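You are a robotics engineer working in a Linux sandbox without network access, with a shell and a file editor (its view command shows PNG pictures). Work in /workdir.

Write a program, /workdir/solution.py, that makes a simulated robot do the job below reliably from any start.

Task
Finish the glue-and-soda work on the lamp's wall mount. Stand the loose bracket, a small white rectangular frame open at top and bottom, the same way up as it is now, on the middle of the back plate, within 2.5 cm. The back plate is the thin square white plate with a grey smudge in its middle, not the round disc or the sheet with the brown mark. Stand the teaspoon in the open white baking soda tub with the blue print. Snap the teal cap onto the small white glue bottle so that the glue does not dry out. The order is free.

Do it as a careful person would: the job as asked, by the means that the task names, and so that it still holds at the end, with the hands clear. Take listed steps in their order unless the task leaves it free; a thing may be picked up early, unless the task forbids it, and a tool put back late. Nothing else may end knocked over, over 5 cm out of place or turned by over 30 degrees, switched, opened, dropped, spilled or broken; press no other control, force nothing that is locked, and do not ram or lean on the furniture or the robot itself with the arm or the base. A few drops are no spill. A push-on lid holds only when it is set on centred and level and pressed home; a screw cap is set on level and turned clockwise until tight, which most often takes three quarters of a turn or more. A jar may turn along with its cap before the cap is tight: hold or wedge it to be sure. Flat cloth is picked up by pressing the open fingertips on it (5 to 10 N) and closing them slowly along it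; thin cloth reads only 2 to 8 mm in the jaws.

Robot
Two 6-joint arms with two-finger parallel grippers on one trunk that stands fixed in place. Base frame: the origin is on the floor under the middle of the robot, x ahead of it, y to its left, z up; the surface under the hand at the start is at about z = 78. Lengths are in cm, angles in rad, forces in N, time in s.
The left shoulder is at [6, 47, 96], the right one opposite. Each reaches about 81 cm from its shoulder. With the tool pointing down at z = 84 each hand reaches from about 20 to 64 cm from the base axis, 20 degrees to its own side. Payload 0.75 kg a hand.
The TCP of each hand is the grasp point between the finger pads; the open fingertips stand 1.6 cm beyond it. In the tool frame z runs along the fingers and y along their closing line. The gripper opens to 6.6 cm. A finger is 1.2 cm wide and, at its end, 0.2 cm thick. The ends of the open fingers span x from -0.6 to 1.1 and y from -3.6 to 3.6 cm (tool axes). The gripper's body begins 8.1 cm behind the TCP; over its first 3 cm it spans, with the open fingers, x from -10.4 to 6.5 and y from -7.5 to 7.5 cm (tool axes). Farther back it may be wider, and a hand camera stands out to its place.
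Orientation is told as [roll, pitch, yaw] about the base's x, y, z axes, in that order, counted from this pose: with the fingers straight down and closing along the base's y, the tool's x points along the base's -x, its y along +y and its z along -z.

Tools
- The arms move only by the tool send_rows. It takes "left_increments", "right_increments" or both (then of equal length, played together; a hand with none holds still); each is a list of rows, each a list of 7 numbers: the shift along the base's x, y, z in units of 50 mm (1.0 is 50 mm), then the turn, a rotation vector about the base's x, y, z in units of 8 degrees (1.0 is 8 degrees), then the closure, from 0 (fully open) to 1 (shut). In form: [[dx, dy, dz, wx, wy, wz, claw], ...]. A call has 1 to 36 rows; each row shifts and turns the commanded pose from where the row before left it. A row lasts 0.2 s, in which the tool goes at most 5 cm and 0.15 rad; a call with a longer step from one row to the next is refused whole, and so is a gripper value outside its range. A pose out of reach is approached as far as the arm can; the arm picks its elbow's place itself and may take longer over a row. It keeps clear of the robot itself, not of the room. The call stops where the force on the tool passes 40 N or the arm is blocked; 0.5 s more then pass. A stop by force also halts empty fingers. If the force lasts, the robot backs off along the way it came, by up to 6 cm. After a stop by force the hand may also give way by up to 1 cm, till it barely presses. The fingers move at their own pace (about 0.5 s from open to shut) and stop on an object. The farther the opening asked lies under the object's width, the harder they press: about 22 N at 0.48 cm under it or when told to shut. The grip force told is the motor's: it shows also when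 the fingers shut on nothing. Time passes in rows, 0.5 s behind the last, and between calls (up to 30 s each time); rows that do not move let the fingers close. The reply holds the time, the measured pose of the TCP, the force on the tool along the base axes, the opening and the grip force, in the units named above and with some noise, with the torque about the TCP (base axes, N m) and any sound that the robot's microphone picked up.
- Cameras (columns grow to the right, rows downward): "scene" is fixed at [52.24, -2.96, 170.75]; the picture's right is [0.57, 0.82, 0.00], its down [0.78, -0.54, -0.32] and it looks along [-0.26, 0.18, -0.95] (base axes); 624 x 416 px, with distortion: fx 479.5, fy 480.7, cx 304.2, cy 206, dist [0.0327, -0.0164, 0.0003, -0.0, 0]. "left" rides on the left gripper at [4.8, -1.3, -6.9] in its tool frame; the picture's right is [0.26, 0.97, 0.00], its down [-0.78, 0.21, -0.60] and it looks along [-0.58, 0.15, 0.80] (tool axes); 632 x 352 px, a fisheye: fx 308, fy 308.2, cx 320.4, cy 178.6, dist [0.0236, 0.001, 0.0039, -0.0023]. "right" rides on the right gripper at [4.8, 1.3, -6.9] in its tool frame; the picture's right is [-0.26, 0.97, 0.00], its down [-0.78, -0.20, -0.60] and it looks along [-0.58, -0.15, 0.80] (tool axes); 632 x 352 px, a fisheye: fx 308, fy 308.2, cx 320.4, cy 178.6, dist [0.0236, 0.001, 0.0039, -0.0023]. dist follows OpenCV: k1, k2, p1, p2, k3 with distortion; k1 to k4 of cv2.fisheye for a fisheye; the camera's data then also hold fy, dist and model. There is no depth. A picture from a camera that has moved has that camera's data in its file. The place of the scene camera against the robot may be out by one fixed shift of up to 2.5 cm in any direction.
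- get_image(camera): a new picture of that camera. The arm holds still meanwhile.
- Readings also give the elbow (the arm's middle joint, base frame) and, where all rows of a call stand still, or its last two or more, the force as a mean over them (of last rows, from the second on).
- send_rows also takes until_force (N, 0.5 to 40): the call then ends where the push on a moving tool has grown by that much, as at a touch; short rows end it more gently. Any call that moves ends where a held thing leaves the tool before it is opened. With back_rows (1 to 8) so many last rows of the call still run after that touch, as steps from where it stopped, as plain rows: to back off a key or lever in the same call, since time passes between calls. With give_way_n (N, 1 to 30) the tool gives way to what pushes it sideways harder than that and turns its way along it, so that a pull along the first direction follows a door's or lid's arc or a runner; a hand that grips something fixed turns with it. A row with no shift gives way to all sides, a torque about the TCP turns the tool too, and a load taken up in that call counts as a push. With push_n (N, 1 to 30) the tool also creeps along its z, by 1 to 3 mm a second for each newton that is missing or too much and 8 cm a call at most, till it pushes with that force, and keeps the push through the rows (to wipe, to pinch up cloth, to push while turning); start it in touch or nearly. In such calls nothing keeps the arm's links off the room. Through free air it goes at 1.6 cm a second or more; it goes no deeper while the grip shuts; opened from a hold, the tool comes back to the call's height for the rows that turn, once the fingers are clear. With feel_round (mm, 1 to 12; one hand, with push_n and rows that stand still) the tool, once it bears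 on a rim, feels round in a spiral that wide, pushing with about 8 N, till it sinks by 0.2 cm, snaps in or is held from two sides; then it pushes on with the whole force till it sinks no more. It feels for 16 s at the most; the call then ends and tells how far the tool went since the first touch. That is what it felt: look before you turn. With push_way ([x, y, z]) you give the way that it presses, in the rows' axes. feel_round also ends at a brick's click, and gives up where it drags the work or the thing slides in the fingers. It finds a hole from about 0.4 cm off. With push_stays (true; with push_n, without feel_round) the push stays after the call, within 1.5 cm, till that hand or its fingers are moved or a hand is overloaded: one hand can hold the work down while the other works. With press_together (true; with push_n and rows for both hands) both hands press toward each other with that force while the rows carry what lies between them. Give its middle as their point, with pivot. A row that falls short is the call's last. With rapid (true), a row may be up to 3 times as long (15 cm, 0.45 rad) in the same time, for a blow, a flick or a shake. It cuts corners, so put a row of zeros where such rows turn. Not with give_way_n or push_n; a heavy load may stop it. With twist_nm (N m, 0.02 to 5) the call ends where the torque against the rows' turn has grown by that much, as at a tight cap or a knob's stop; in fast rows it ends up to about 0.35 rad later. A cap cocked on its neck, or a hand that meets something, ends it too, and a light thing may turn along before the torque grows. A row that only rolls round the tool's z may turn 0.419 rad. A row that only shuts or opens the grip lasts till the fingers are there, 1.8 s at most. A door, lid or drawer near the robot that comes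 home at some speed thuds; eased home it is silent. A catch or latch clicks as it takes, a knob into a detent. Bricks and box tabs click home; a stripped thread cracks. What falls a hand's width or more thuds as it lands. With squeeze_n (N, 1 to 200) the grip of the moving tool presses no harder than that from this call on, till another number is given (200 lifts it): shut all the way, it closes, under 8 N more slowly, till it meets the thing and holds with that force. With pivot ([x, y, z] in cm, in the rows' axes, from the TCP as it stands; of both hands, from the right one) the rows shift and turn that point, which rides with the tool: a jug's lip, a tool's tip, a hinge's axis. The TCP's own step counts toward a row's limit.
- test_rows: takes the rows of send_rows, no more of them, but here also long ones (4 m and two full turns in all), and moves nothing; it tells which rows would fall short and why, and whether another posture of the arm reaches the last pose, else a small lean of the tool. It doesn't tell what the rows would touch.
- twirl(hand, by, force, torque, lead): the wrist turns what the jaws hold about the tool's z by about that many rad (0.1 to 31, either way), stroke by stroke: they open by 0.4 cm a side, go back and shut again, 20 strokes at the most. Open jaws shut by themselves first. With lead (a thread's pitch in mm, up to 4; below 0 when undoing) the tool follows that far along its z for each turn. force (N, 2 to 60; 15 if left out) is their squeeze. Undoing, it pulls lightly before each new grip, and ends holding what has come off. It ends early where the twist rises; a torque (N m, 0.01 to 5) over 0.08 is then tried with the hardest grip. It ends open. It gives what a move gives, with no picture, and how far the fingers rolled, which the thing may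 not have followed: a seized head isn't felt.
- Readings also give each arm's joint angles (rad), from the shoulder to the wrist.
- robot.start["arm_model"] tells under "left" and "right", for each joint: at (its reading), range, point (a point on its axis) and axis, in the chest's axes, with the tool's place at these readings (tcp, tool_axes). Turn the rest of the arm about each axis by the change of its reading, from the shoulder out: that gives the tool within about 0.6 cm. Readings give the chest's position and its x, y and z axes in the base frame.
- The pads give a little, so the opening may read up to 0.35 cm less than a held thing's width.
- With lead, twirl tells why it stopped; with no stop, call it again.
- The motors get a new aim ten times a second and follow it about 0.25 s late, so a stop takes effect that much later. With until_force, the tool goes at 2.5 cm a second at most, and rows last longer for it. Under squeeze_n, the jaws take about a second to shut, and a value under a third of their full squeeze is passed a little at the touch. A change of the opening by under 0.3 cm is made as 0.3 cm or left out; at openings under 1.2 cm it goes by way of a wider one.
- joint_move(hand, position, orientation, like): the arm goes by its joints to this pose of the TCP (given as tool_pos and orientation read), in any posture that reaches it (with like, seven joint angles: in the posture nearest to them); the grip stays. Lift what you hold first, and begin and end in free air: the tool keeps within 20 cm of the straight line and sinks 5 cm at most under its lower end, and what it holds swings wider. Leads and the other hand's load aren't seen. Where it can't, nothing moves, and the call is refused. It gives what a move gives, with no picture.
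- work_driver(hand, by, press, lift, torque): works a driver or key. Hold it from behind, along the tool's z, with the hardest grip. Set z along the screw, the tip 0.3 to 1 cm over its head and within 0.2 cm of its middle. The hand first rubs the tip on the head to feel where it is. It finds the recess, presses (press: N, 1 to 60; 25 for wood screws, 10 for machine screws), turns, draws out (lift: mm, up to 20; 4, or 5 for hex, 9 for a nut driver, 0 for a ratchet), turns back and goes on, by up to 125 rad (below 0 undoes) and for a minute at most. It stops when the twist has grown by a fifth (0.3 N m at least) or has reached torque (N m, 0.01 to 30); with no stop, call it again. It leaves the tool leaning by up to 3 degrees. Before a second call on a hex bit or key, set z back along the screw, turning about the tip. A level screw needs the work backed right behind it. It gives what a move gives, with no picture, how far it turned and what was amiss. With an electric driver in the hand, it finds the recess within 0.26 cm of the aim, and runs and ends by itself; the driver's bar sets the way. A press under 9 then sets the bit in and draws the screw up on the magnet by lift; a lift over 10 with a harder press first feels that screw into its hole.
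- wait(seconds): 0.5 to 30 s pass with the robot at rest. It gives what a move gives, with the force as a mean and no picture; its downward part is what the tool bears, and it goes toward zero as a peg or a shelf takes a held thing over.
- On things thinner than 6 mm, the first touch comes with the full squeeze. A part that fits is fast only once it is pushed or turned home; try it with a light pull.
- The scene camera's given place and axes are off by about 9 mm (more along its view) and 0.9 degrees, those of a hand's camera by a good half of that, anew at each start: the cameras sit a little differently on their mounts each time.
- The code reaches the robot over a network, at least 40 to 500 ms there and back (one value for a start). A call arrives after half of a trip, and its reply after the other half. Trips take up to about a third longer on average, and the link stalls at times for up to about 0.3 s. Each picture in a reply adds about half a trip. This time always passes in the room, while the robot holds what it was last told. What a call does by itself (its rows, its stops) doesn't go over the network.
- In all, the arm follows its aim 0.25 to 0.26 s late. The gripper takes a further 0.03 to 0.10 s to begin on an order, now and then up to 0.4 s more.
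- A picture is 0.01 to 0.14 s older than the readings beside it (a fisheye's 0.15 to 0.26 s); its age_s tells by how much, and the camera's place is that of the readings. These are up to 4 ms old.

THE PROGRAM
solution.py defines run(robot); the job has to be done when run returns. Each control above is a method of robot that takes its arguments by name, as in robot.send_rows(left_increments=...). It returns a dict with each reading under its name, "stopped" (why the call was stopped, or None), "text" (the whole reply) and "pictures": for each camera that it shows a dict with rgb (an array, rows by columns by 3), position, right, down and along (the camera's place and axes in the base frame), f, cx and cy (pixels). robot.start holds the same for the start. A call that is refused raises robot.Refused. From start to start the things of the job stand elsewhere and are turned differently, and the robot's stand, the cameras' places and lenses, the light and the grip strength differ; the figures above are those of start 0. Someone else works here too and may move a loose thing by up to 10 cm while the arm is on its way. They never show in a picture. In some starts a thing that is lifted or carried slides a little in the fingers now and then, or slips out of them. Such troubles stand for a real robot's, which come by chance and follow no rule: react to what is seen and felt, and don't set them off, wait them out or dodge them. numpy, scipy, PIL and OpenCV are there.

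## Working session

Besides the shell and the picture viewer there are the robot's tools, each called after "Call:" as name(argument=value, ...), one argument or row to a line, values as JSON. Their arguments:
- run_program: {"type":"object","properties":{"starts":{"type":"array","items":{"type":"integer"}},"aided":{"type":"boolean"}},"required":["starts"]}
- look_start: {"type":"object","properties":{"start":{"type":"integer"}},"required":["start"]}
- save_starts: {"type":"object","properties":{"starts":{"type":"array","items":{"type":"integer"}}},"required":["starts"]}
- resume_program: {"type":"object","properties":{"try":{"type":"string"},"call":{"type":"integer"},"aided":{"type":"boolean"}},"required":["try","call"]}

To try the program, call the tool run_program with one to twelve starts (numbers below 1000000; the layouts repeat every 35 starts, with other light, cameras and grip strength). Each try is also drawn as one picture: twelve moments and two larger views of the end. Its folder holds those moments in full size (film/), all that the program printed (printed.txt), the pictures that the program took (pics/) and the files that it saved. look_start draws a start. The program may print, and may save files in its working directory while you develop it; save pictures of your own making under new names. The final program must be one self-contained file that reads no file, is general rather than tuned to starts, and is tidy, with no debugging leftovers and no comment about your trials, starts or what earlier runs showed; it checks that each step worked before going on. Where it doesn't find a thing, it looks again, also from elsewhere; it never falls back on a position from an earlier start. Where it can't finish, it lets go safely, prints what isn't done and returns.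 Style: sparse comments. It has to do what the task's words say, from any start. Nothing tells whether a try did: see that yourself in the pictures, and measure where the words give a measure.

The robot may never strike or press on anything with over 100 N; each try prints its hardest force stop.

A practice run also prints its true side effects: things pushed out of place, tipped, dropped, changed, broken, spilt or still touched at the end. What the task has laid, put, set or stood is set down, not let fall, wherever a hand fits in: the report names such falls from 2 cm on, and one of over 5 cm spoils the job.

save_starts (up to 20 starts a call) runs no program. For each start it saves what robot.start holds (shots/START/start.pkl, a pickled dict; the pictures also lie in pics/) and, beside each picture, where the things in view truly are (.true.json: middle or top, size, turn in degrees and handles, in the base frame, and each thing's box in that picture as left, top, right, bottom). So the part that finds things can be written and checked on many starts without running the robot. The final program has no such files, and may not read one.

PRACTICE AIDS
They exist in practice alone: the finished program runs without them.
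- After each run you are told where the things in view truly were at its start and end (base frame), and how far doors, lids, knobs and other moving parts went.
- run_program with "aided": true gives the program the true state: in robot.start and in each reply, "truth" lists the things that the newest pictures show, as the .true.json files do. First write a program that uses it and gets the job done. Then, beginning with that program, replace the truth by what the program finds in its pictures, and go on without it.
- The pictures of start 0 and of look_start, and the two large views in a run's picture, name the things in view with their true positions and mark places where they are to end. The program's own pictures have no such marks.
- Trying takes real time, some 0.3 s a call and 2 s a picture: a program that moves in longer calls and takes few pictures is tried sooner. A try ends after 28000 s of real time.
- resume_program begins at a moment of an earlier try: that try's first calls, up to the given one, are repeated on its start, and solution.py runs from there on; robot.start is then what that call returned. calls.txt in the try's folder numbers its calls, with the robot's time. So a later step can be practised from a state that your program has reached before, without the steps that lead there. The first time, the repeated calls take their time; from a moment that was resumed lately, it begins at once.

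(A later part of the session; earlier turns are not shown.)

```bash
cd /workdir; cut -c1-200 runs/007_start0/out.txt
```

```text
#1 l n=8 [ 29.87  51.9  105.09] w 6.6 F [12.9  2.3  8.2]   err [-0.13 -0.1   0.09] 0.9
#2 r n=19 [ 30.17 -52.   105.62] w 6.6 F [12.7 -0.8  6.3]   err [0.17 0.   0.62] 1.6
#3 LOOK scene 
HUNT plate [46.57 27.57 78.  ] [45.2, 28.6, 78.1]
HUNT tub [49.81  5.85 78.  ] [48.6, 7.1, 81.5]
HUNT bracket [34.72 29.16 78.  ] [33.5, 30.5, 80.0]
HUNT spoon [ 35.33 -20.43  78.  ] [34.2, -18.7, 78.7]
HUNT bottle [35.58  3.1  78.  ] [34.8, 4.8, 82.3]
HUNT cap [34.07  8.32 78.  ] None
PLAN bracket left [-0.56  0.47  1.93  0.    0.75 -0.56] tool z [ 0.  0. -1.] x [-1. -0.  0.]
#4 l n=0 [ 29.74  51.93 104.96] w 0.0 F [5.3 1.1 0.4]   
#6 l n=0 [ 29.73  51.92 104.96] w 6.6 F [8.1 1.4 3.4]   
#8 l n=10 [43.46 28.58 98.11] w 6.6 F [-15.    8.3  -3.3]   err [-0.53  0.4   0.11] 0.5
#9 LOOK left  +pla 0.75/0.8/5 +tub 0.45/0.5/1 -bra -0.30/0.4/3 -spo -0.18/0.5/7 +bot 0.32/0.7/3 -cap -0.02/0.5/2
#10 l n=9 [33.96 32.14 97.59] w 6.6 F [13.7 -7.5  3.3]   err [ 0.58 -0.39 -0.43] 1.4
#11 LOOK left  +pla 0.86/0.9/1 +tub 0.49/1.0/2 +bra 0.76/1.0/2 -spo 0.27/0.7/0 +bot 0.50/1.0/1 +cap 0.66/1.0/4
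#12 l n=16 [43.02 27.11 98.24] w 6.6 F [-15.   10.1  -4.6]   err [-0.26  0.48  0.34] 2.0
#13 LOOK left  +pla 0.88/0.9/1 +tub 0.44/0.4/3
#14 l n=0 [43.08 27.28 98.47] w 5.8 F [-7.2  4.6 -1.3]   
#15 l n=4 [34.75 29.63 89.93] w 5.8 F [13.3 -7.6 -0.7]   err [ 0.33  0.02 -0.27] 1.1
#16 LOOK left  +pla 0.88/0.7/1 +bra 0.78/0.9/1 +cap 0.75/0.5/2
#17 l n=4 [34.43 29.44 87.2 ] w 5.8 F [ 2.4 -1.2  7.5]   err [-0.08 -0.26  0.91] 2.0
#18 LOOK left  +pla 0.89/0.6/1 -bra -0.03/1.0/0
SETBACK the bracket is not where it was
PLAN cap left [-0.95  0.8   1.36  0.    0.99  0.62] tool z [ 0.  0. -1.] x [0. 1. 0.]
#19 l n=0 [34.39 29.43 87.13] w 3.2 F [-0.2  0.9  3.6]   
#20 l n=15 [33.23  9.35 89.39] w 3.2 F [-10.1  16.2  -1.8]   err [-0.16  0.47 -0.45] 0.7
#21 LOOK left  +tub 0.70/0.7/2 +spo 0.34/0.7/1 +bot 0.41/1.0/0 +cap 0.69/1.0/1
#22 l n=4 [33.51  8.38 86.33] w 3.2 F [ 3.5 -3.9  5.9]   err [ 0.22 -0.49  0.45] 0.6
#23 LOOK left  +tub 0.69/0.7/1 +spo 0.34/0.7/0 +bot 0.40/1.0/0 +cap 0.69/1.0/0
#24 l n=3 [33.14  8.96 83.85] w 3.2 F [-2.1  0.6  4. ]   err [-0.12  0.06 -0.02] 0.3
#25 LOOK left  +tub 0.52/0.5/1 +bot 0.44/0.8/1 +cap 0.69/1.0/1
#26 l n=2 [33.21  8.9  82.56] w 3.2 F [ 1.2 -2.7  5.3]   err [-0.04 -0.02  0.17] 0.2
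#27 l n=1 [33.36  8.96 81.43] w 3.2 F [ 1.9 -4.4  6.1]   err [ 0.1   0.04 -0.06] 0.2
#28 l n=1 [33.36  8.96 80.84] w 3.2 F [ 2.  -4.1  5.4]   err [ 0.11  0.05 -0.06] 0.1
#29 l n=0 [33.42  9.07 80.79] w 1.24 F [ 1.2 -1.2  8.5]   
#30 l n=6 [32.89  9.48 87.52] w 1.24 F [-1.3  2.1 -9.8]   err [-0.53  0.37 -2.23] 2.9
#31 LOOK left  +tub 0.70/0.7/1 +capH 0.60/0.4/1
      held cap est [32.89  9.88 86.09] tilt 3.4 true [32.6, 10.6, 86.2] 3 | rel est [-2.04  5.79  3.79] true [-2.2  5.8  3.9] tgt tilt 0
AIM cap [-0.98  0.86  1.01 -0.01  1.27  0.33] tool z [-0.   -0.01 -1.  ] x [-0.27  0.96 -0.01]
#32 l n=6 [35.2   3.51 95.65] w 1.24 F [-12.3  18.6  -4.7]   err [ 0.21 -0.34  1.58] 2.3
#33 LOOK left  +tub 0.79/1.0/0 +bot 0.51/1.0/2 +capH 0.64/0.4/1
      held cap est [35.14  3.75 94.23] tilt 2.2 true [35.0, 4.5, 94.3] 3 | rel est [ 0.24 -0.35 11.93] true [ 0.2 -0.3 12. ] tgt tilt 0
#34 l n=5 [35.    3.53 92.76] w 1.24 F [ 2.8 -5.7  6.3]   err [ 0.01 -0.3   0.56] 0.8
#35 LOOK left  +tub 0.78/1.0/1 +bot 0.52/1.0/1 +capH 0.66/0.4/0
      held cap est [34.93  3.72 91.19] tilt 0.7 true [34.8, 4.5, 91.3] 2 | rel est [ 0.03 -0.39  8.89] true [ 0.  -0.3  9. ] tgt tilt 0
#36 l n=2 [34.96  3.93 91.32] w 1.24 F [ 2.5 -3.5  6.1]   err [-0.02  0.07  0.06] 0.3
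#37 LOOK left  +tub 0.77/1.0/0 +bot 0.50/1.0/0 +capH 0.67/0.5/0
      held cap est [34.92  4.14 89.66] tilt 0.3 true [34.8, 4.9, 89.8] 1 | rel est [0.01 0.03 7.36] true [0.  0.1 7.5] tgt tilt 0
#38 l n=1 [34.96  3.93 90.76] w 1.24 F [ 3.3 -5.3  6.9]   err [-0.    0.05  0.16] 0.2
#39 LOOK left  +tub 0.75/1.0/2 +bot 0.48/0.9/0 +capH 0.67/0.5/0
      held cap est [34.91  4.12 89.05] tilt 0.1 true [34.8, 4.9, 89.2] 1 | rel est [ 0.01 -0.    6.75] true [0.  0.1 6.9] tgt tilt 0
#40 l n=1 [34.96  3.92 90.24] w 1.24 F [ 2.9 -5.3  6.5]   err [0.   0.01 0.11] 0.1
#41 LOOK left  +tub 0.75/1.0/0 +bot 0.52/0.9/0 +capH 0.67/0.5/0
      held cap est [34.9   4.08 88.49] tilt 0.1 true [34.7, 4.9, 88.7] 1 | rel est [-0.01 -0.03  6.19] true [-0.1  0.1  6.4] tgt tilt 0
#42 l n=1 [35.01  3.99 89.87] w 1.24 F [ 2.3 -4.1  5.5]   err [0.05 0.07 0.21] 0.1
#43 LOOK left  +tub 0.76/1.0/0 +bot 0.52/0.8/0 +capH 0.67/0.5/0
      held cap est [34.96  4.14 88.11] tilt 0.1 true [34.8, 4.9, 88.4] 1 | rel est [0.05 0.03 5.81] true [0.  0.1 6.1] tgt tilt 0
#44 l n=1 [34.93  4.08 89.18] w 1.24 F [ 0.9 -2.2  6. ]   err [-0.02  0.15  0.01] 0.2
#45 LOOK left  +tub 0.74/1.0/0 +bot 0.54/0.7/0 +capH 0.67/0.5/0
      held cap est [34.92  4.2  87.41] tilt 0.2 true [34.7, 5.0, 87.7] 1 | rel est [0.   0.08 5.11] true [-0.1  0.2  5.4] tgt tilt 0
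#46 l n=1 [35.04  3.99 88.62] w 1.24 F [ 2.6 -1.1  5.5]   err [0.09 0.04 0.02] 0.1
#47 LOOK left  +tub 0.75/0.9/0 +bot 0.53/0.7/0 +capH 0.67/0.5/0
      held cap est [35.05  4.1  86.84] tilt 0.1 true [34.9, 4.9, 87.2] 1 | rel est [ 0.12 -0.02  4.54] true [0.1 0.1 4.9] tgt tilt 0
#48 l n=1 [34.98  3.92 88.17] w 1.24 F [ 4.  -4.4  6.1]   err [ 0.03 -0.04  0.16] 0.2
#49 LOOK left  +tub 0.75/0.9/0 +bot 0.52/0.7/0 +capH 0.67/0.5/0
      held cap est [34.98  4.02 86.36] tilt 0.1 true [34.8, 4.8, 86.7] 1 | rel est [ 0.06 -0.1   4.06] true [0.  0.  4.4] tgt tilt 0
#50 l n=1 [34.91  3.93 87.81] w 1.24 F [ 2.1 -2.2  6.3]   
#51 LOOK left  +tub 0.75/0.9/0 +bot 0.54/0.7/0 +capH 0.66/0.5/0
      held cap est [34.9   4.02 86.  ] tilt 0.4 true [34.7, 4.8, 86.4] 1 | rel est [-0.02 -0.11  3.7 ] true [-0.1  0.   4.1] tgt tilt 0
#52 l n=1 [34.94  3.87 87.5 ] w 1.24 F [ 3.6 -6.3  9.9]   
#53 LOOK left  +tub 0.75/0.9/0 +bot 0.53/0.7/5 +capH 0.66/0.5/0
      held cap est [34.98  3.97 85.67] tilt 0.4 true [34.7, 4.8, 86.1] 1 | rel est [ 0.06 -0.16  3.37] true [0.  0.  3.8] tgt tilt 0
#54 l n=1 [35.09  3.74 87.45] w 1.24 F [  9.6 -15.8  15.1]   
#55 LOOK left  +tub 0.74/0.9/0 +bot 0.54/0.7/1 +capH 0.64/0.5/0
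      held cap est [35.1   3.83 85.62] tilt 0.2 true [34.8, 4.7, 86.1] 1 | rel est [ 0.17 -0.29  3.32] true [0.1 0.  3.8] tgt tilt 1
#56 l n=1 [35.07  3.79 87.4 ] w 1.24 F [  8.9 -13.6  16.8]   
#57 LOOK left  +tub 0.73/0.9/0 +bot 0.52/0.7/0 +capH 0.64/0.5/1
      held cap est [35.09  3.85 85.59] tilt 0.4 true [34.8, 4.7, 86.1] 1 | rel est [ 0.16 -0.27  3.3 ] true [ 0.1 -0.1  3.8] tgt tilt 0
#58 l n=1 [35.12  3.69 87.39] w 1.24 F [  6.3 -10.9  17.2]   
#59 LOOK left  +tub 0.74/0.9/0 +bot 0.53/0.7/1 +capH 0.60/0.5/0
      held cap est [35.13  3.77 85.57] tilt 0.8 true [34.8, 4.6, 86.1] 1 | rel est [ 0.19 -0.34  3.28] true [ 0.  -0.1  3.8] tgt tilt 1
#60 l n=1 [35.15  3.63 87.31] w 1.24 F [  6.6 -11.9  18.5]   
#61 LOOK left  +tub 0.74/0.9/0 +bot 0.51/0.7/2 +capH 0.52/0.5/1
      held cap est [35.17  3.7  85.51] tilt 1.2 true [34.9, 4.5, 86.1] 3 | rel est [ 0.22 -0.41  3.21] true [ 0.1 -0.2  3.8] tgt tilt 1
#62 l n=1 [35.15  3.61 87.26] w 1.24 F [  5.6 -10.4  18.7]   
#63 LOOK left  +tub 0.74/0.9/0 +bot 0.50/0.7/2 +capH 0.50/0.5/5
      held cap est [35.18  3.68 85.43] tilt 1.3 true [34.9, 4.5, 86.1] 5 | rel est [ 0.22 -0.43  3.13] true [ 0.1 -0.2  3.8] tgt tilt 1
#64 l n=1 [35.07  3.59 87.01] w 1.24 F [ 3.2 -6.1 17.8]   
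#65 LOOK left  +tub 0.74/0.9/0 +bot 0.52/0.7/0 +capH 0.49/0.5/5
      held cap est [35.12  3.68 85.19] tilt 1.4 true [34.8, 4.5, 86.0] 5 | rel est [ 0.16 -0.44  2.89] true [ 0.  -0.2  3.7] tgt tilt 0
#66 l n=1 [34.92  3.87 87.01] w 1.24 F [-5.3 10.2  5.3]  {'heard': 'snap'} 
#67 l n=0 [34.81  4.03 86.27] w 3.16 F [-6.5 10.5  0.5]   
#68 l n=6 [34.59  4.23 91.88] w 3.16 F [-2.1  3.5 -9.3]   err [-0.17  0.05 -2.37] 2.8
#69 LOOK left  +tub 0.77/0.9/1 +bot 0.54/0.7/1 +cap 0.68/1.0/1
PLAN spoon right [0.81 0.6  1.78 0.   0.77 0.73] tool z [ 0.  0. -1.] x [-1.   -0.08  0.  ]
#70 l n=19 [ 30.69  51.68 107.34] w 3.16 F [12.7  1.6  5.7]   err [ 0.59 -0.3   2.36] 2.4
#71 r n=0 [ 29.92 -51.93 105.86] w 0.0 F [ 4.6 -1.1  3.2]   
#73 r n=0 [ 29.93 -51.93 105.85] w 6.56 F [ 1.1  1.5 -1.7]   
#75 r n=20 [43.17 -1.1  95.49] w 6.56 F [-13.1 -18.   -3.4]   err [-0.15 -0.45 -0.5 ] 0.9
#76 LOOK right  -pla 0.03/0.5/15 +tub 0.70/1.0/2 -cap -0.09/1.0/27
#77 r n=9 [ 31.39 -18.74  97.5 ] w 6.56 F [10.1 12.1 -0.8]   err [ 0.12  0.64 -0.5 ] 1.7
#78 LOOK right  +spo 0.64/0.9/2 +bot 0.74/0.7/10 +cap 0.75/0.5/5
#79 r n=14 [47.38 -2.76 96.47] w 6.56 F [-21.6 -19.1  -6.3]   err [ 0.02 -0.26  0.48] 2.0
#80 LOOK right  +pla 0.78/1.0/7 +tub 0.85/1.0/0 +cap 0.84/1.0/0
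#81 r n=0 [47.42 -2.76 96.47] w 2.96 F [-19.3 -18.5  -5.6]   
#82 r n=13 [ 32.34 -19.9   88.05] w 2.96 F [11.8 12.  -2.6]   err [ 0.06 -0.41 -0.55] 2.0
#83 LOOK right  +spo 0.63/0.7/0
#84 r n=4 [ 32.48 -19.14  85.88] w 2.96 F [0.8 0.2 6.1]   err [0.25 0.36 1.3 ] 1.8
#85 LOOK right  +spo 0.63/0.8/3
#86 r n=3 [ 32.19 -19.51  82.51] w 2.96 F [1.8 3.  6.3]   err [ 0.   -0.02 -0.08] 0.5
#87 LOOK right  +spo 0.64/0.9/1
#88 r n=2 [ 32.13 -19.47  81.01] w 2.96 F [-1.  -2.3  5.4]   err [-0.07  0.04 -0.08] 0.5
#89 r n=1 [ 32.26 -19.37  80.28] w 2.96 F [ 0.1 -0.6  6.1]   err [0.06 0.14 0.08] 0.4
#90 r n=1 [ 32.21 -19.42  79.62] w 2.96 F [1.7 2.2 4.9]   err [0.01 0.09 0.02] 0.3
#91 r n=0 [ 32.19 -19.41  79.54] w 0.64 F [2.8 2.3 8.7]   
#92 r n=8 [ 31.74 -19.96  88.91] w 0.64 F [ 1.3  0.9 -9.7]   err [-0.42 -0.54 -1.61] 2.3
#93 LOOK right  -spoH -0.00/0.2/1
      held spoon est [ 33.3  -19.91  88.06] tilt 2.3 true [33.7, -19.3, 88.1] 1 | rel est [-15.4  -26.03   6.63] true [-14.9 -26.4   6.6] tgt tilt 0
AIM spoon [0.79 1.13 0.87 1.18 0.59 1.27] tool z [ 0.11  0.84 -0.54] x [-0.3   0.54  0.78]
#94 r n=16 [47.1   9.02 95.56] w 0.64 F [-16.7 -16.9   0.4]   err [0.38 0.25 0.6 ] 3.1
#95 LOOK right  +pla 0.62/1.0/1 -bra -0.02/1.0/0 -spoH 0.03/0.2/0
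      held spoon est [47.49  8.92 93.96] tilt 55.4 true [47.4, 9.6, 94.0] 55 | rel est [-1.17  2.84 12.53] true [-1.2  2.5 12.5] tgt tilt 0
#96 r n=3 [46.77  8.97 93.43] w 0.64 F [0.2 0.9 4.4]   err [0.06 0.3  0.48] 0.7
#97 LOOK right  +pla 0.66/1.0/1 -bra -0.04/0.9/0 -spoH -0.00/0.2/5
      held spoon est [47.33  8.86 91.77] tilt 58.3 true [47.2, 9.5, 91.8] 58 | rel est [-1.3   2.8  10.34] true [-1.4  2.4 10.3] tgt tilt 0
#98 r n=4 [46.63  8.59 89.97] w 0.64 F [1.3 1.  5.2]   err [-0.06 -0.06  0.02] 0.4
#99 LOOK right  +pla 0.71/0.7/0 -bra -0.09/0.3/0 -spoH 0.00/0.2/6
      held spoon est [47.18  8.44 88.28] tilt 58.1 true [47.1, 9.1, 88.3] 58 | rel est [-1.45  2.38  6.85] true [-1.5  2.   6.8] tgt tilt 0
#100 r n=2 [46.69  8.47 87.94] w 0.64 F [-6.1 -5.4  4.7]   err [ 0.01 -0.19 -0.01] 0.3
#101 LOOK right  +pla 0.63/0.5/1 -spoH -0.01/0.2/6
      held spoon est [47.25  8.3  86.24] tilt 57.7 true [47.2, 8.9, 86.2] 57 | rel est [-1.37  2.25  4.81] true [-1.4  1.8  4.7] tgt tilt 0
#102 r n=2 [46.59  8.51 86.38] w 0.64 F [-13.2 -14.6   5.2]   err [-0.07 -0.14 -0.37] 0.6
#103 LOOK right  +pla 0.44/0.4/0 -spoH 0.02/0.2/0
      held spoon est [47.15  8.31 84.68] tilt 57.3 true [47.1, 8.9, 84.7] 57 | rel est [-1.47  2.26  3.25] true [-1.5  1.8  3.2] tgt tilt 0
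#104 r n=1 [46.72  8.69 85.9 ] w 0.64 F [-14.6 -15.1   4.1]   err [ 0.06  0.04 -0.05] 0.2
#105 LOOK right  +pla 0.45/0.4/1 -spoH 0.02/0.2/0
      held spoon est [47.26  8.51 84.21] tilt 57.9 true [47.2, 9.1, 84.3] 58 | rel est [-1.35  2.47  2.78] true [-1.4  2.   2.8] tgt tilt 0
#106 r n=0 [46.67  8.79 85.98] w 3.04 F [-4.8 -6.2  3.7]   
#107 r n=6 [45.61  2.08 87.93] w 3.04 F [15.3 14.2 -8.2]   err [-0.2   0.09 -2.31] 1.7
#108 r n=21 [ 42.01   0.89 100.52] w 3.04 F [-12.9 -20.   -7.2]   err [ 0.41 -0.02  2.47] 3.5
#109 LOOK right  +pla 0.83/0.8/2 -tub -0.00/0.9/0 -bra -0.04/0.9/0 -spo 0.21/1.0/16
#110 r n=21 [ 30.05 -51.91 105.27] w 3.04 F [13.2 -1.7  3.3]   err [0.17 0.12 0.3 ] 0.6
#111 LOOK scene  +pla 0.88/1.0/0 -tub 0.04/1.0/0 -bra -0.05/1.0/0 -spo 0.09/1.0/1 +bot 0.81/0.6/2 +cap 0.71/1.0/0
HUNT tub [48.13  3.15 78.  ] [48.2, 4.1, 81.5]
HUNT bracket [27.96 22.49 78.  ] [27.7, 23.1, 80.0]
HUNT spoon False [46.8, 6.0, 83.5]
cpu 32 calls 111
```

```bash
cd /workdir && ls && wc -l src/* dev/*.py && cat src/a_geometry.py src/b_shapes.py
```

```text
dev
mk.sh
pics
runs
shots
solution.py
src
start0
   100 src/a_geometry.py
   115 src/b_shapes.py
   198 src/c_view.py
   161 src/d_arm.py
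   203 src/e_world.py
   165 src/f_jobs.py
    29 dev/an.py
    29 dev/cal.py
   942 dev/clean.py
     8 dev/collect.py
    53 dev/fing.py
    80 dev/fit.py
    20 dev/geo.py
    40 dev/gt.py
    37 dev/gt2.py
    26 dev/k2.py
    32 dev/kin.py
    49 dev/lib.py
    16 dev/mont.py
    58 dev/shape.py
    11 dev/show.py
    13 dev/t_hunt.py
    15 dev/t_hunt2.py
    13 dev/t_plan.py
    37 dev/t_track.py
    12 dev/tab.py
    69 dev/tail.py
  2531 total
"""Stands the bracket on the back plate, snaps the cap on the glue bottle and stands the spoon in the soda tub.

Things are found by fitting their outlines to the pictures. One Kalman filter holds their poses together with the
errors of the arms and cameras. Lengths are in cm, angles in rad, poses are 4 x 4 matrices.
"""
import cv2
import numpy as np
from scipy.spatial import cKDTree
from scipy.spatial.transform import Rotation

TABLE = 78.0
DEG = np.pi / 180
X, Y, Z = np.eye(3)
DOWN = np.diag([-1.0, 1.0, -1.0, 1.0])


# Geometry

def norm(v):
    return np.linalg.norm(v, axis=-1)


def unit(v):
    return v / np.maximum(norm(v), 1e-9)[..., None]


def shift(p):
    p = np.asarray(p, float)
    pose = np.tile(np.eye(4), p.shape[:-1] + (1, 1))
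    pose[..., :3, 3] = p
    return pose


def turn(axis, angle):
    angle = np.asarray(angle, float)
    i, j = (axis + 1) % 3, (axis + 2) % 3
    pose = np.tile(np.eye(4), angle.shape + (1, 1))
    pose[..., i, i] = pose[..., j, j] = np.cos(angle)
    pose[..., j, i], pose[..., i, j] = np.sin(angle), -np.sin(angle)
    return pose


def motion(twist):
    pose = shift(twist[..., :3])
    pose[..., :3, :3] = Rotation.from_rotvec(twist[..., 3:]).as_matrix()
    return pose


def twist_of(pose):
    return np.concatenate([pose[..., :3, 3], Rotation.from_matrix(pose[..., :3, :3]).as_rotvec()], -1)


def inv(pose):
    return np.linalg.inv(pose)


def adjoint(pose):
    axes = pose[:3, :3]
    return np.block([[axes, np.cross(pose[:3, 3], axes.T).T], [np.zeros((3, 3)), axes]])


def apply(pose, points):
    return points @ np.swapaxes(pose[..., :3, :3], -1, -2) + pose[..., None, :3, 3]


def grid(*values):
    return np.stack(np.meshgrid(*values, indexing='ij'), -1).reshape(-1, len(values)).astype(float)


def circle(radius, z, count=12):
    angle = np.arange(count) * 2 * np.pi / count
    return np.c_[radius * np.cos(angle), radius * np.sin(angle), np.full(count, z)]


def line(corners, step=0.3):
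    """Rows of point and direction along a polyline."""
    corners = np.array(corners, float)
    legs = np.diff(corners, axis=0)
    ends = np.r_[0, np.cumsum(norm(legs))]
    count = max(2, int(ends[-1] / step))
    along = (np.arange(count) + 0.5) / count * ends[-1]
    leg = np.searchsorted(ends, along) - 1
    return np.c_[corners[leg] + unit(legs[leg]) * (along - ends[leg])[:, None], unit(legs[leg])]


def crease(edge, left, right, eye):
    """The part of an edge between two faces that is on the silhouette."""
    sight = eye - edge[:, :3]
    side = 1.0 * ((sight * left).sum(1) > 0) - ((sight * right).sum(1) > 0)
    return np.c_[edge[:, :3], edge[:, 3:] * side[:, None]][side != 0]


def pointing(point, yaw, tilt):
    """Tool poses with level jaws; the tilt swings the fingers from straight down toward the yaw."""
    return shift(point) @ turn(2, yaw) @ turn(1, -tilt) @ DOWN


def heading(pose):
    return np.arctan2(pose[1, 0], pose[0, 0])


# Shapes. An outline runs anticlockwise as seen from the eye, the hull bounds a thing, the cloud covers its surface
# and the core shows its colour. A tint is how the tones of a picture change on leaving a thing of that colour.

TINTS = {'white': (-0.4, 1.6, 0), 'teal': (-0.6, 0, 1), 'grey': (0, 1.8, 0), 'black': (2, 0, 0)}


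class Shape:
    round, rests = False, [np.eye(4)]


class Lathe(Shape):
    round = True

    def __init__(self, colour, core, step, profile):
        self.colour, self.core, self.step, self.profile = colour, core, step, np.array(profile, float)
        self.hull = np.vstack([circle(r, z) for r, z in profile[1:-1]])
        self.side = line([(r, 0, z) for r, z in profile], step)
        self.cloud = np.vstack([circle(r, z, 1 + int(11 * r)) for r, _, z, *_ in self.side[::int(0.6 / step)]])

    def outline(self, eye):
        r, _, z, dr, _, dz = self.side.T
        reach = (r * dz - dr * (z - eye[2])) / (dz * np.hypot(*eye[:2]) + 1e-9)
        grazed = np.abs(reach) < 1
        r, z, dr, dz = (np.tile(v[grazed], 2) for v in (r, z, dr, dz))
        angle = np.arctan2(eye[1], eye[0]) + np.outer([1, -1], np.arccos(reach[grazed])).ravel()
        out = np.c_[np.cos(angle), np.sin(angle), 0 * angle]
        points = out * r[:, None] + np.outer(z, Z)
        parts = [np.c_[points, unit(np.cross(eye - points, out * dz[:, None] - np.outer(dr, Z)))]]
        legs = np.diff(self.profile, axis=0)
        for (r, z), below, above in zip(self.profile[1:], legs, legs[1:]):
            if below[0] * above[1] > below[1] * above[0]:
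                out = circle(1, 0, max(8, int(2 * np.pi * r / self.step)))
                faces = [out * leg[1] - Z * leg[0] for leg in (above, below)]
                parts.append(crease(np.c_[out * r + Z * z, np.cross(Z, out)], *faces, eye))
        edge = np.vstack(parts)
        rays = edge[:, None, :3] + unit(eye - edge[:, :3])[:, None] * np.arange(0.2, 9, 0.15)[:, None]
        radius = np.interp(rays[..., 2], self.profile[1:-1, 1], self.profile[1:-1, 0], left=0, right=0)
        return edge[(norm(rays[..., :2]) > radius - 0.01).all(1)]


class Plate(Shape):
    colour = 'white'
    hull = grid([-5, 5], [-5.3, 5.3], [0, 0.2])
    rim = line(hull[[1, 5, 7, 3, 1]], 0.4)
    core, cloud = circle(4, 0.2), np.zeros((0, 3))

    def outline(self, eye):
        return self.rim


class Bracket(Shape):
    """A frame with a flat top rim and an arch cut from the foot of each long wall."""
    colour = 'white'
    hull = grid([-3.5, 3.5], [-2, 2], [0, 4])
    opening = line(hull[[1, 3, 7, 5, 1]] * [0.915, 0.85, 1], 0.4)
    core = line(hull[[1, 3, 7, 5, 1]] * [0.96, 0.93, 1], 1.5)[:, :3]

    def __init__(self):
        self.edges = []
        corners = self.hull[[0, 4, 6, 2, 0]]
        self.cloud = np.vstack([line(corners + z * Z, 0.6)[:, :3] for z in np.linspace(0, 4, 7)])
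        for a, b in zip(corners, corners[1:]):
            face = np.cross(unit(b - a), Z)
            foot = np.linspace(b, a, 9)
            foot[:, 2] = np.sqrt(4.45 ** 2 - foot[:, 0] ** 2) - 2.75
            self.edges += [(line([a + 4 * Z, b + 4 * Z]), Z, face), (line(foot), -Z, face),
                           (line([b, b + 4 * Z]), face, unit(b - a))]

    def outline(self, eye):
        return np.vstack([crease(*edge, eye) for edge in self.edges] + [self.opening] * int(eye[2] > 4))


class Spoon(Shape):
    """The bowl points along x."""
    colour = 'grey'
    half = np.array([(-7, 0.15, 0.1), (-6.7, 0.42, 0.1), (-5.8, 0.48, 0.1), (-4, 0.42, 0.25), (-2, 0.33, 0.65),
                     (0, 0.26, 1.05), (1.7, 0.2, 1.35), (2.45, 0.25, 1.3), (2.8, 0.8, 1.28), (3.5, 1.27, 1.23),
                     (4.6, 1.45, 1.16), (5.7, 1.27, 1.09), (6.5, 0.85, 1.03), (6.95, 0.28, 1.0)])
    hull = np.vstack([half * [1, -1, 1], half[::-1]])
    rim = line(np.vstack([hull, hull[0]]))
    core, cloud = half[2:-1] * [1, 0, 1], rim[::2, :3]

    def outline(self, eye):
        return self.rim * np.repeat([1, np.sign(eye[2])], 3)


class Fingers(Shape):
    colour = 'black'

    def __init__(self, width):
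        self.width = width
        finger = np.vstack([grid(np.linspace(-0.12 - 0.34 * back, 0.88 + 0.21 * back, 3),
                                 width / 2 + np.array([0, 0.04 + 0.42 * back]), [1.45 - back])
                            for back in (0, 0.6, 1.3, 2, 3, 4, 5, 6.2, 7.5)])
        knuckle = circle(1.5, 0)[:, [0, 2, 1]] + (0.85, width / 2, -4.7)
        knuckle = np.vstack([knuckle + y * Y for y in (0.3, 1.8, 3.3)])
        self.solids = [part * [1, side, 1] for side in (1, -1) for part in (finger, knuckle)]

    def outline(self, eye):
        corners = np.array([(1.49, 1.28, -1.5), (0.88, 0.04, 1.45), (-0.12, 0, 1.45), (-1.46, 0.35, -2.5)])
        edge = line(corners[:4 if self.width > 1 else 2] + Y * self.width / 2, 0.22)
        return np.vstack([edge, edge * [1, -1, 1, -1, 1, -1]])


SHAPES = {
    'plate': Plate(),
    'tub': Lathe('grey', circle(2.5, 4), 0.35, [(0, 0), (3.8, 0), (4.12, 5.5), (4.22, 6.85), (0, 6.85)]),
    'bracket': Bracket(),
    'spoon': Spoon(),
    'bottle': Lathe('grey', circle(0.8, 4), 0.18, [(0, 0), (1.27, 0), (1.42, 0.12), (1.42, 4.43), (1.29, 4.92),
                    (0.95, 5.3), (0.79, 5.4), (0.8, 6.15), (0.35, 6.38), (0.09, 8.6), (0, 8.6)]),
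    'cap': Lathe('teal', np.outer([1.2, 1.8, 2.4], Z), 0.12, [(0, 0), (0.58, 0), (0.5, 2.54), (0.34, 2.8), (0, 2.8)]),
}
```

```bash
cd /workdir && cat src/c_view.py
```

```text
# Pictures

def sample(image, pixels):
    flat = pixels.reshape(-1, pixels.shape[-2], 2).astype(np.float32)
    return cv2.remap(image, flat, None, cv2.INTER_LINEAR).reshape(pixels.shape[:-1] + image.shape[2:])


def blurred(image, sigma):
    return cv2.GaussianBlur(image, (0, 0), sigma)


def ramp(value, zero, one):
    return np.clip((value - zero) / (one - zero), 0, 1)


class View:
    """One picture. Poses given to it are in the camera's frame."""

    def __init__(self, picture):
        self.focal = np.array([picture['f'], picture['fy']])
        self.centre = np.array([picture['cx'], picture['cy']])
        self.dist, self.fisheye = picture['dist'], picture['model'] == 'fisheye'
        self.pose = shift(picture['position'])
        self.pose[:3, :3] = Rotation.from_matrix(np.c_[picture['right'], picture['down'], picture['along']]).as_matrix()
        red, green, blue = cv2.split(np.log(blurred(picture['rgb'].astype(np.float32), 0.7) + 20))
        self.tones = np.dstack([(red + green + blue) / 3, 3 * (red - blue), 3 * (red - green)])
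        across, down = (cv2.Sobel(blurred(self.tones, 0.7), -1, *way) / 8 for way in ((1, 0), (0, 1)))
        xx, xy, yy = (across * across).sum(2), (across * down).sum(2), (down * down).sum(2)
        self.grain = np.dstack([xx - yy, 2 * xy]) / (xx + yy + 0.035 ** 2)[..., None]
        self.free = np.pad(np.ones(np.subtract(red.shape, 6), np.float32), 3)
        self.pixels = np.dstack(np.indices(red.shape)[::-1])
        if self.fisheye:
            self.free[norm((self.pixels - self.centre) / self.focal) > 1.06] = 0
        self.cache, self.colours = {}, {}

    def project(self, points):
        off_axis = np.hypot(points[..., 0], points[..., 1]) + 1e-9
        if self.fisheye:
            ray, terms = np.arctan2(off_axis, points[..., 2]), self.dist[::-1]
        else:
            ray, terms = off_axis / points[..., 2], [self.dist[i] for i in (4, 1, 0)]
        ray = ray * np.polyval([*terms, 1], ray * ray)
        return points[..., :2] * (ray / off_axis)[..., None] * self.focal + self.centre

    def trace(self, poses, edge):
        """Pixels and outward normals of an outline."""
        pixels = self.project(apply(poses, edge[:, :3]))
        ahead = unit(self.project(apply(poses, edge[:, :3] + 0.01 * edge[:, 3:])) - pixels)
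        return pixels, ahead[..., ::-1] * [-1, 1]

    def without(self, solids, margin=3):
        """The mask of usable pixels, less those that convex solids cover."""
        free = self.free.copy()
        for points in solids:
            hull = cv2.convexHull(np.round(self.project(points)).astype(np.int32))
            cv2.fillConvexPoly(free, hull, 0)
            cv2.polylines(free, [hull], True, 0, 2 * margin)
        return free

    def match(self, shape, poses, edge, free, blur):
        """How well the outline lies on the picture at each pose (1 is ideal), and how much of it is in sight."""
        if blur not in self.cache:
            self.cache[blur] = blurred(self.grain, blur) * max(1, blur / 2), blurred(self.tones, blur / 2)
        grain, tones = self.cache[blur]
        pixels, normal = self.trace(poses, edge)
        nx, ny = normal[..., 0], normal[..., 1]
        lined = (sample(grain, pixels) * np.stack([nx * nx - ny * ny, 2 * nx * ny], -1)).sum(-1)
        step = sample(tones, pixels + (1 + blur) * normal) - sample(tones, pixels - (0.5 + blur) * normal)
        seen = sample(free, pixels)
        score = ((lined + np.tanh(np.maximum(step @ TINTS[shape.colour], -0.15) + 1.2 * np.abs(step[..., 0]))) * seen).sum(-1) / 2
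        return score / np.maximum(seen.sum(-1), 0.5 * len(edge)), seen.mean(-1)

    def edges(self, shape, pixels, normal, reach):
        """Distance to the likeliest edge along each normal, and its strength."""
        offsets = np.arange(-reach - 1, reach + 1.01, 0.5)
        profile = sample(self.tones, pixels[:, None] + offsets[:, None] * normal[:, None])
        slope, offsets = profile[:, 2:] - profile[:, :-2], offsets[1:-1]
        strength = norm(slope) * (0.7 + 0.3 * np.tanh(3 * unit(slope) @ unit(np.array(TINTS[shape.colour]))))
        best = (strength * np.exp(-0.5 * (offsets / reach) ** 2))[:, 1:-1].argmax(1) + 1
        before, peak, after = (strength[np.arange(len(best)), best + i] for i in (-1, 0, 1))
        between = np.clip(0.5 * (before - after) / np.minimum(before - 2 * peak + after, -1e-6), -1, 1)
        return offsets[best] + 0.5 * between, peak

    def snap(self, shape, pose, spread, error, free):
        """Draws the outline onto the edges, starting at pose @ motion(error), under a prior of covariance spread."""
        swell = 0
        for reach in (5, 4, 3, 2.5, 2, 1.5, 1.5):
            now = pose @ motion(error)
            edge = shape.outline(inv(now)[:3, 3])
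            pixels, normal = self.trace(now, edge)
            seen = sample(free, pixels) > 0.5
            if seen.sum() < 10:
                return None
            points, pixels, normal = edge[seen, :3], pixels[seen], normal[seen]
            gap, strength = self.edges(shape, pixels, normal, reach)
            nudged = self.project(apply(pose @ motion(error + 1e-4 * np.eye(6)), points))
            slopes = ((nudged - pixels) * normal).sum(-1).T / 1e-4
            gap = gap + slopes @ error
            for _ in range(4):
                weight = np.minimum(strength / 0.07, 1) / (1 + ((gap - slopes @ error - swell) / (reach / 2)) ** 2) ** 2
                weight *= 2 * min(1, 30 / len(points))
                share = weight / (weight.sum() + 0.5 ** -2)  # blur may swell or shrink the whole outline a little
                weighted = (slopes - share @ slopes).T * weight
                information, pull = weighted @ slopes, weighted @ gap
                error = np.linalg.solve(np.eye(6) + spread @ information, spread @ pull)
                swell = share @ (gap - slopes @ error)
        now = pose @ motion(error)
        score, seen = self.match(shape, now, edge, free, 0.5)
        return Fit(now, score, seen, information, pull, error @ np.linalg.solve(spread + 1e-9 * np.eye(6), error))

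    def track(self, shape, pose, spread, free):
        """The best fit near an expected pose."""
        edge = shape.outline(inv(pose)[:3, 3])
        if len(edge) < 10:
            return None
        sparse = edge[::1 + len(edge) // 70]
        values, axes = np.linalg.eigh(spread)
        errors = SCATTER @ (axes * np.sqrt(np.maximum(values, 0))).T
        pixels = self.project(apply(pose @ motion(errors[:100]), sparse[::4, :3]))
        blur = int(np.clip(norm(pixels.std(0)).mean() / 5, 1, 4))
        errors = errors[:200 * blur * blur]
        poses = pose @ motion(errors)
        scores = self.match(shape, poses, sparse, free, blur)[0] - 0.004 * norm(SCATTER[:len(errors)]) ** 2
        pixels, fits = self.project(apply(poses, sparse[::4, :3])), []
        for _ in range(1 + blur):
            best = scores.argmax()
            fits.append(self.snap(shape, pose, spread, errors[best], free))
            scores[norm(pixels - pixels[best]).mean(1) < 2 * blur] = -9
        fit = max(filter(None, fits), key=lambda fit: fit.score - 0.004 * fit.surprise, default=None)
        if fit:
            fit.merit = fit.score - 0.004 * fit.surprise - 0.04 * blur - 0.15 * blur * max(0, 0.7 - fit.seen)
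        return fit

    def classify(self, table, free):
        """Tells the colours of things from that of the bare table, which varies smoothly with the light."""
        pixels = self.project(apply(table, grid(np.arange(24, 76), np.arange(-50, 51), [0])))
        pixels = pixels[sample(free, pixels) > 0.5]
        scaled = (self.pixels - pixels.mean(0)) / pixels.std(0)
        terms = np.polynomial.polynomial.polyvander2d(scaled[..., 0], scaled[..., 1], [3, 3])
        tones = self.tones - np.median(sample(self.tones, pixels), 0)
        column, row = pixels.astype(int).T
        basis, values, factors = terms[row, column], tones[row, column], np.zeros((16, 3))
        for scale in (0.3, 0.25, 0.2, 0.15, 0.15, 0.1, 0.1):
            weighted = basis.T / (1 + (norm(values - basis @ factors) / scale) ** 2) ** 2
            factors = np.linalg.solve(weighted @ basis + np.eye(16), weighted @ values)
        light, warm, red = cv2.split((tones - terms @ factors).astype(np.float32))
        bare = ramp(warm, -0.35, -0.15) * ramp(light, 0.25, 0.12) * ramp(light, -1, -0.7) * ramp(red, -0.5, -0.25)
        self.colours = {'bare': bare, 'grey': 1 - bare * ramp(light, -0.3, -0.1),
                        'white': (1 - bare) * ramp(light, -0.35, 0), 'teal': ramp(red - warm / 2, -0.1, -0.4) * (warm < 0)}

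    def likeness(self, shape, poses, edge):
        """Whether the core has the thing's colour and bare table lies round it, from 0 to 1."""
        pixels, normal = self.trace(poses, edge)
        around = pixels + normal * 1.2 * self.focal[0] / norm(poses[..., :3, 3])[..., None, None]
        core = sample(self.colours[shape.colour], self.project(apply(poses, shape.core)))
        return (core.mean(-1) + sample(self.colours['bare'], around).mean(-1) ** 2) / 2

    def hunt(self, shape, table, rests, area, free):
        """Fits of a thing resting anywhere in an area (x from, to, y from, to) of the table, the best first."""
        step = 0.4 if norm(np.ptp(shape.hull[:, :2], axis=0)) < 5 else 0.7
        tile = grid(*[np.arange(step / 2, 8, step) - 4] * 2, [0])
        yaws = turn(2, np.arange(0, 360, 10) * DEG)
        rests = np.vstack([rest[None] if shape.round and rest[2, 2] > 0.9 else yaws @ rest for rest in rests])
        found = []
        for middle in grid(np.arange(area[0] + 4, area[1] + 4, 8), np.arange(area[2] + 4, area[3] + 4, 8), [0]):
            for rest in rests:
                poses = table @ shift(middle + tile) @ rest
                core = self.project(apply(poses, shape.core))
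                poses = poses[(sample(self.colours[shape.colour], core) * sample(free, core)).mean(1) > 0.15]
                edge = shape.outline(inv(table @ shift(middle) @ rest)[:3, 3]) if len(poses) else []
                if len(edge):
                    edge = edge[::1 + len(edge) // 36]
                    scores = self.match(shape, poses, edge, free, 2)[0] + self.likeness(shape, poses, edge)
                    found.append((scores.max(), poses[scores.argmax()]))
        fits, tried = [], []
        for _, pose in sorted(found, key=lambda item: -item[0]):
            if len(tried) < 20 and sum(norm(pose[:3, 3] - other[:3, 3]) < 3 for other in tried) < 4:
                tried.append(pose)
                axes = np.kron(np.eye(2), (inv(pose) @ table)[:3, :3])
                spread = axes @ np.diag([1, 1, 0.8, 0.02, 0.02, 0.15]) ** 2 @ axes.T
                fit = self.snap(shape, pose, spread, np.zeros(6), free)
                if fit:
                    alike = self.likeness(shape, fit.pose, shape.outline(inv(fit.pose)[:3, 3]))
                    fit.merit = (fit.score + alike) * (0.25 + 0.25 * fit.seen)
                    fits.append(fit)
        return sorted(fits, key=lambda fit: -fit.merit)


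class Fit:
    def __init__(self, pose, score, seen, information, pull, surprise):
        self.pose, self.score, self.seen = pose, score, seen
        self.information, self.pull, self.surprise = information, pull, surprise
        self.merit = score


SCATTER = np.vstack([np.zeros(6), 1.4 * np.random.default_rng(0).standard_normal((3200, 6))])
```

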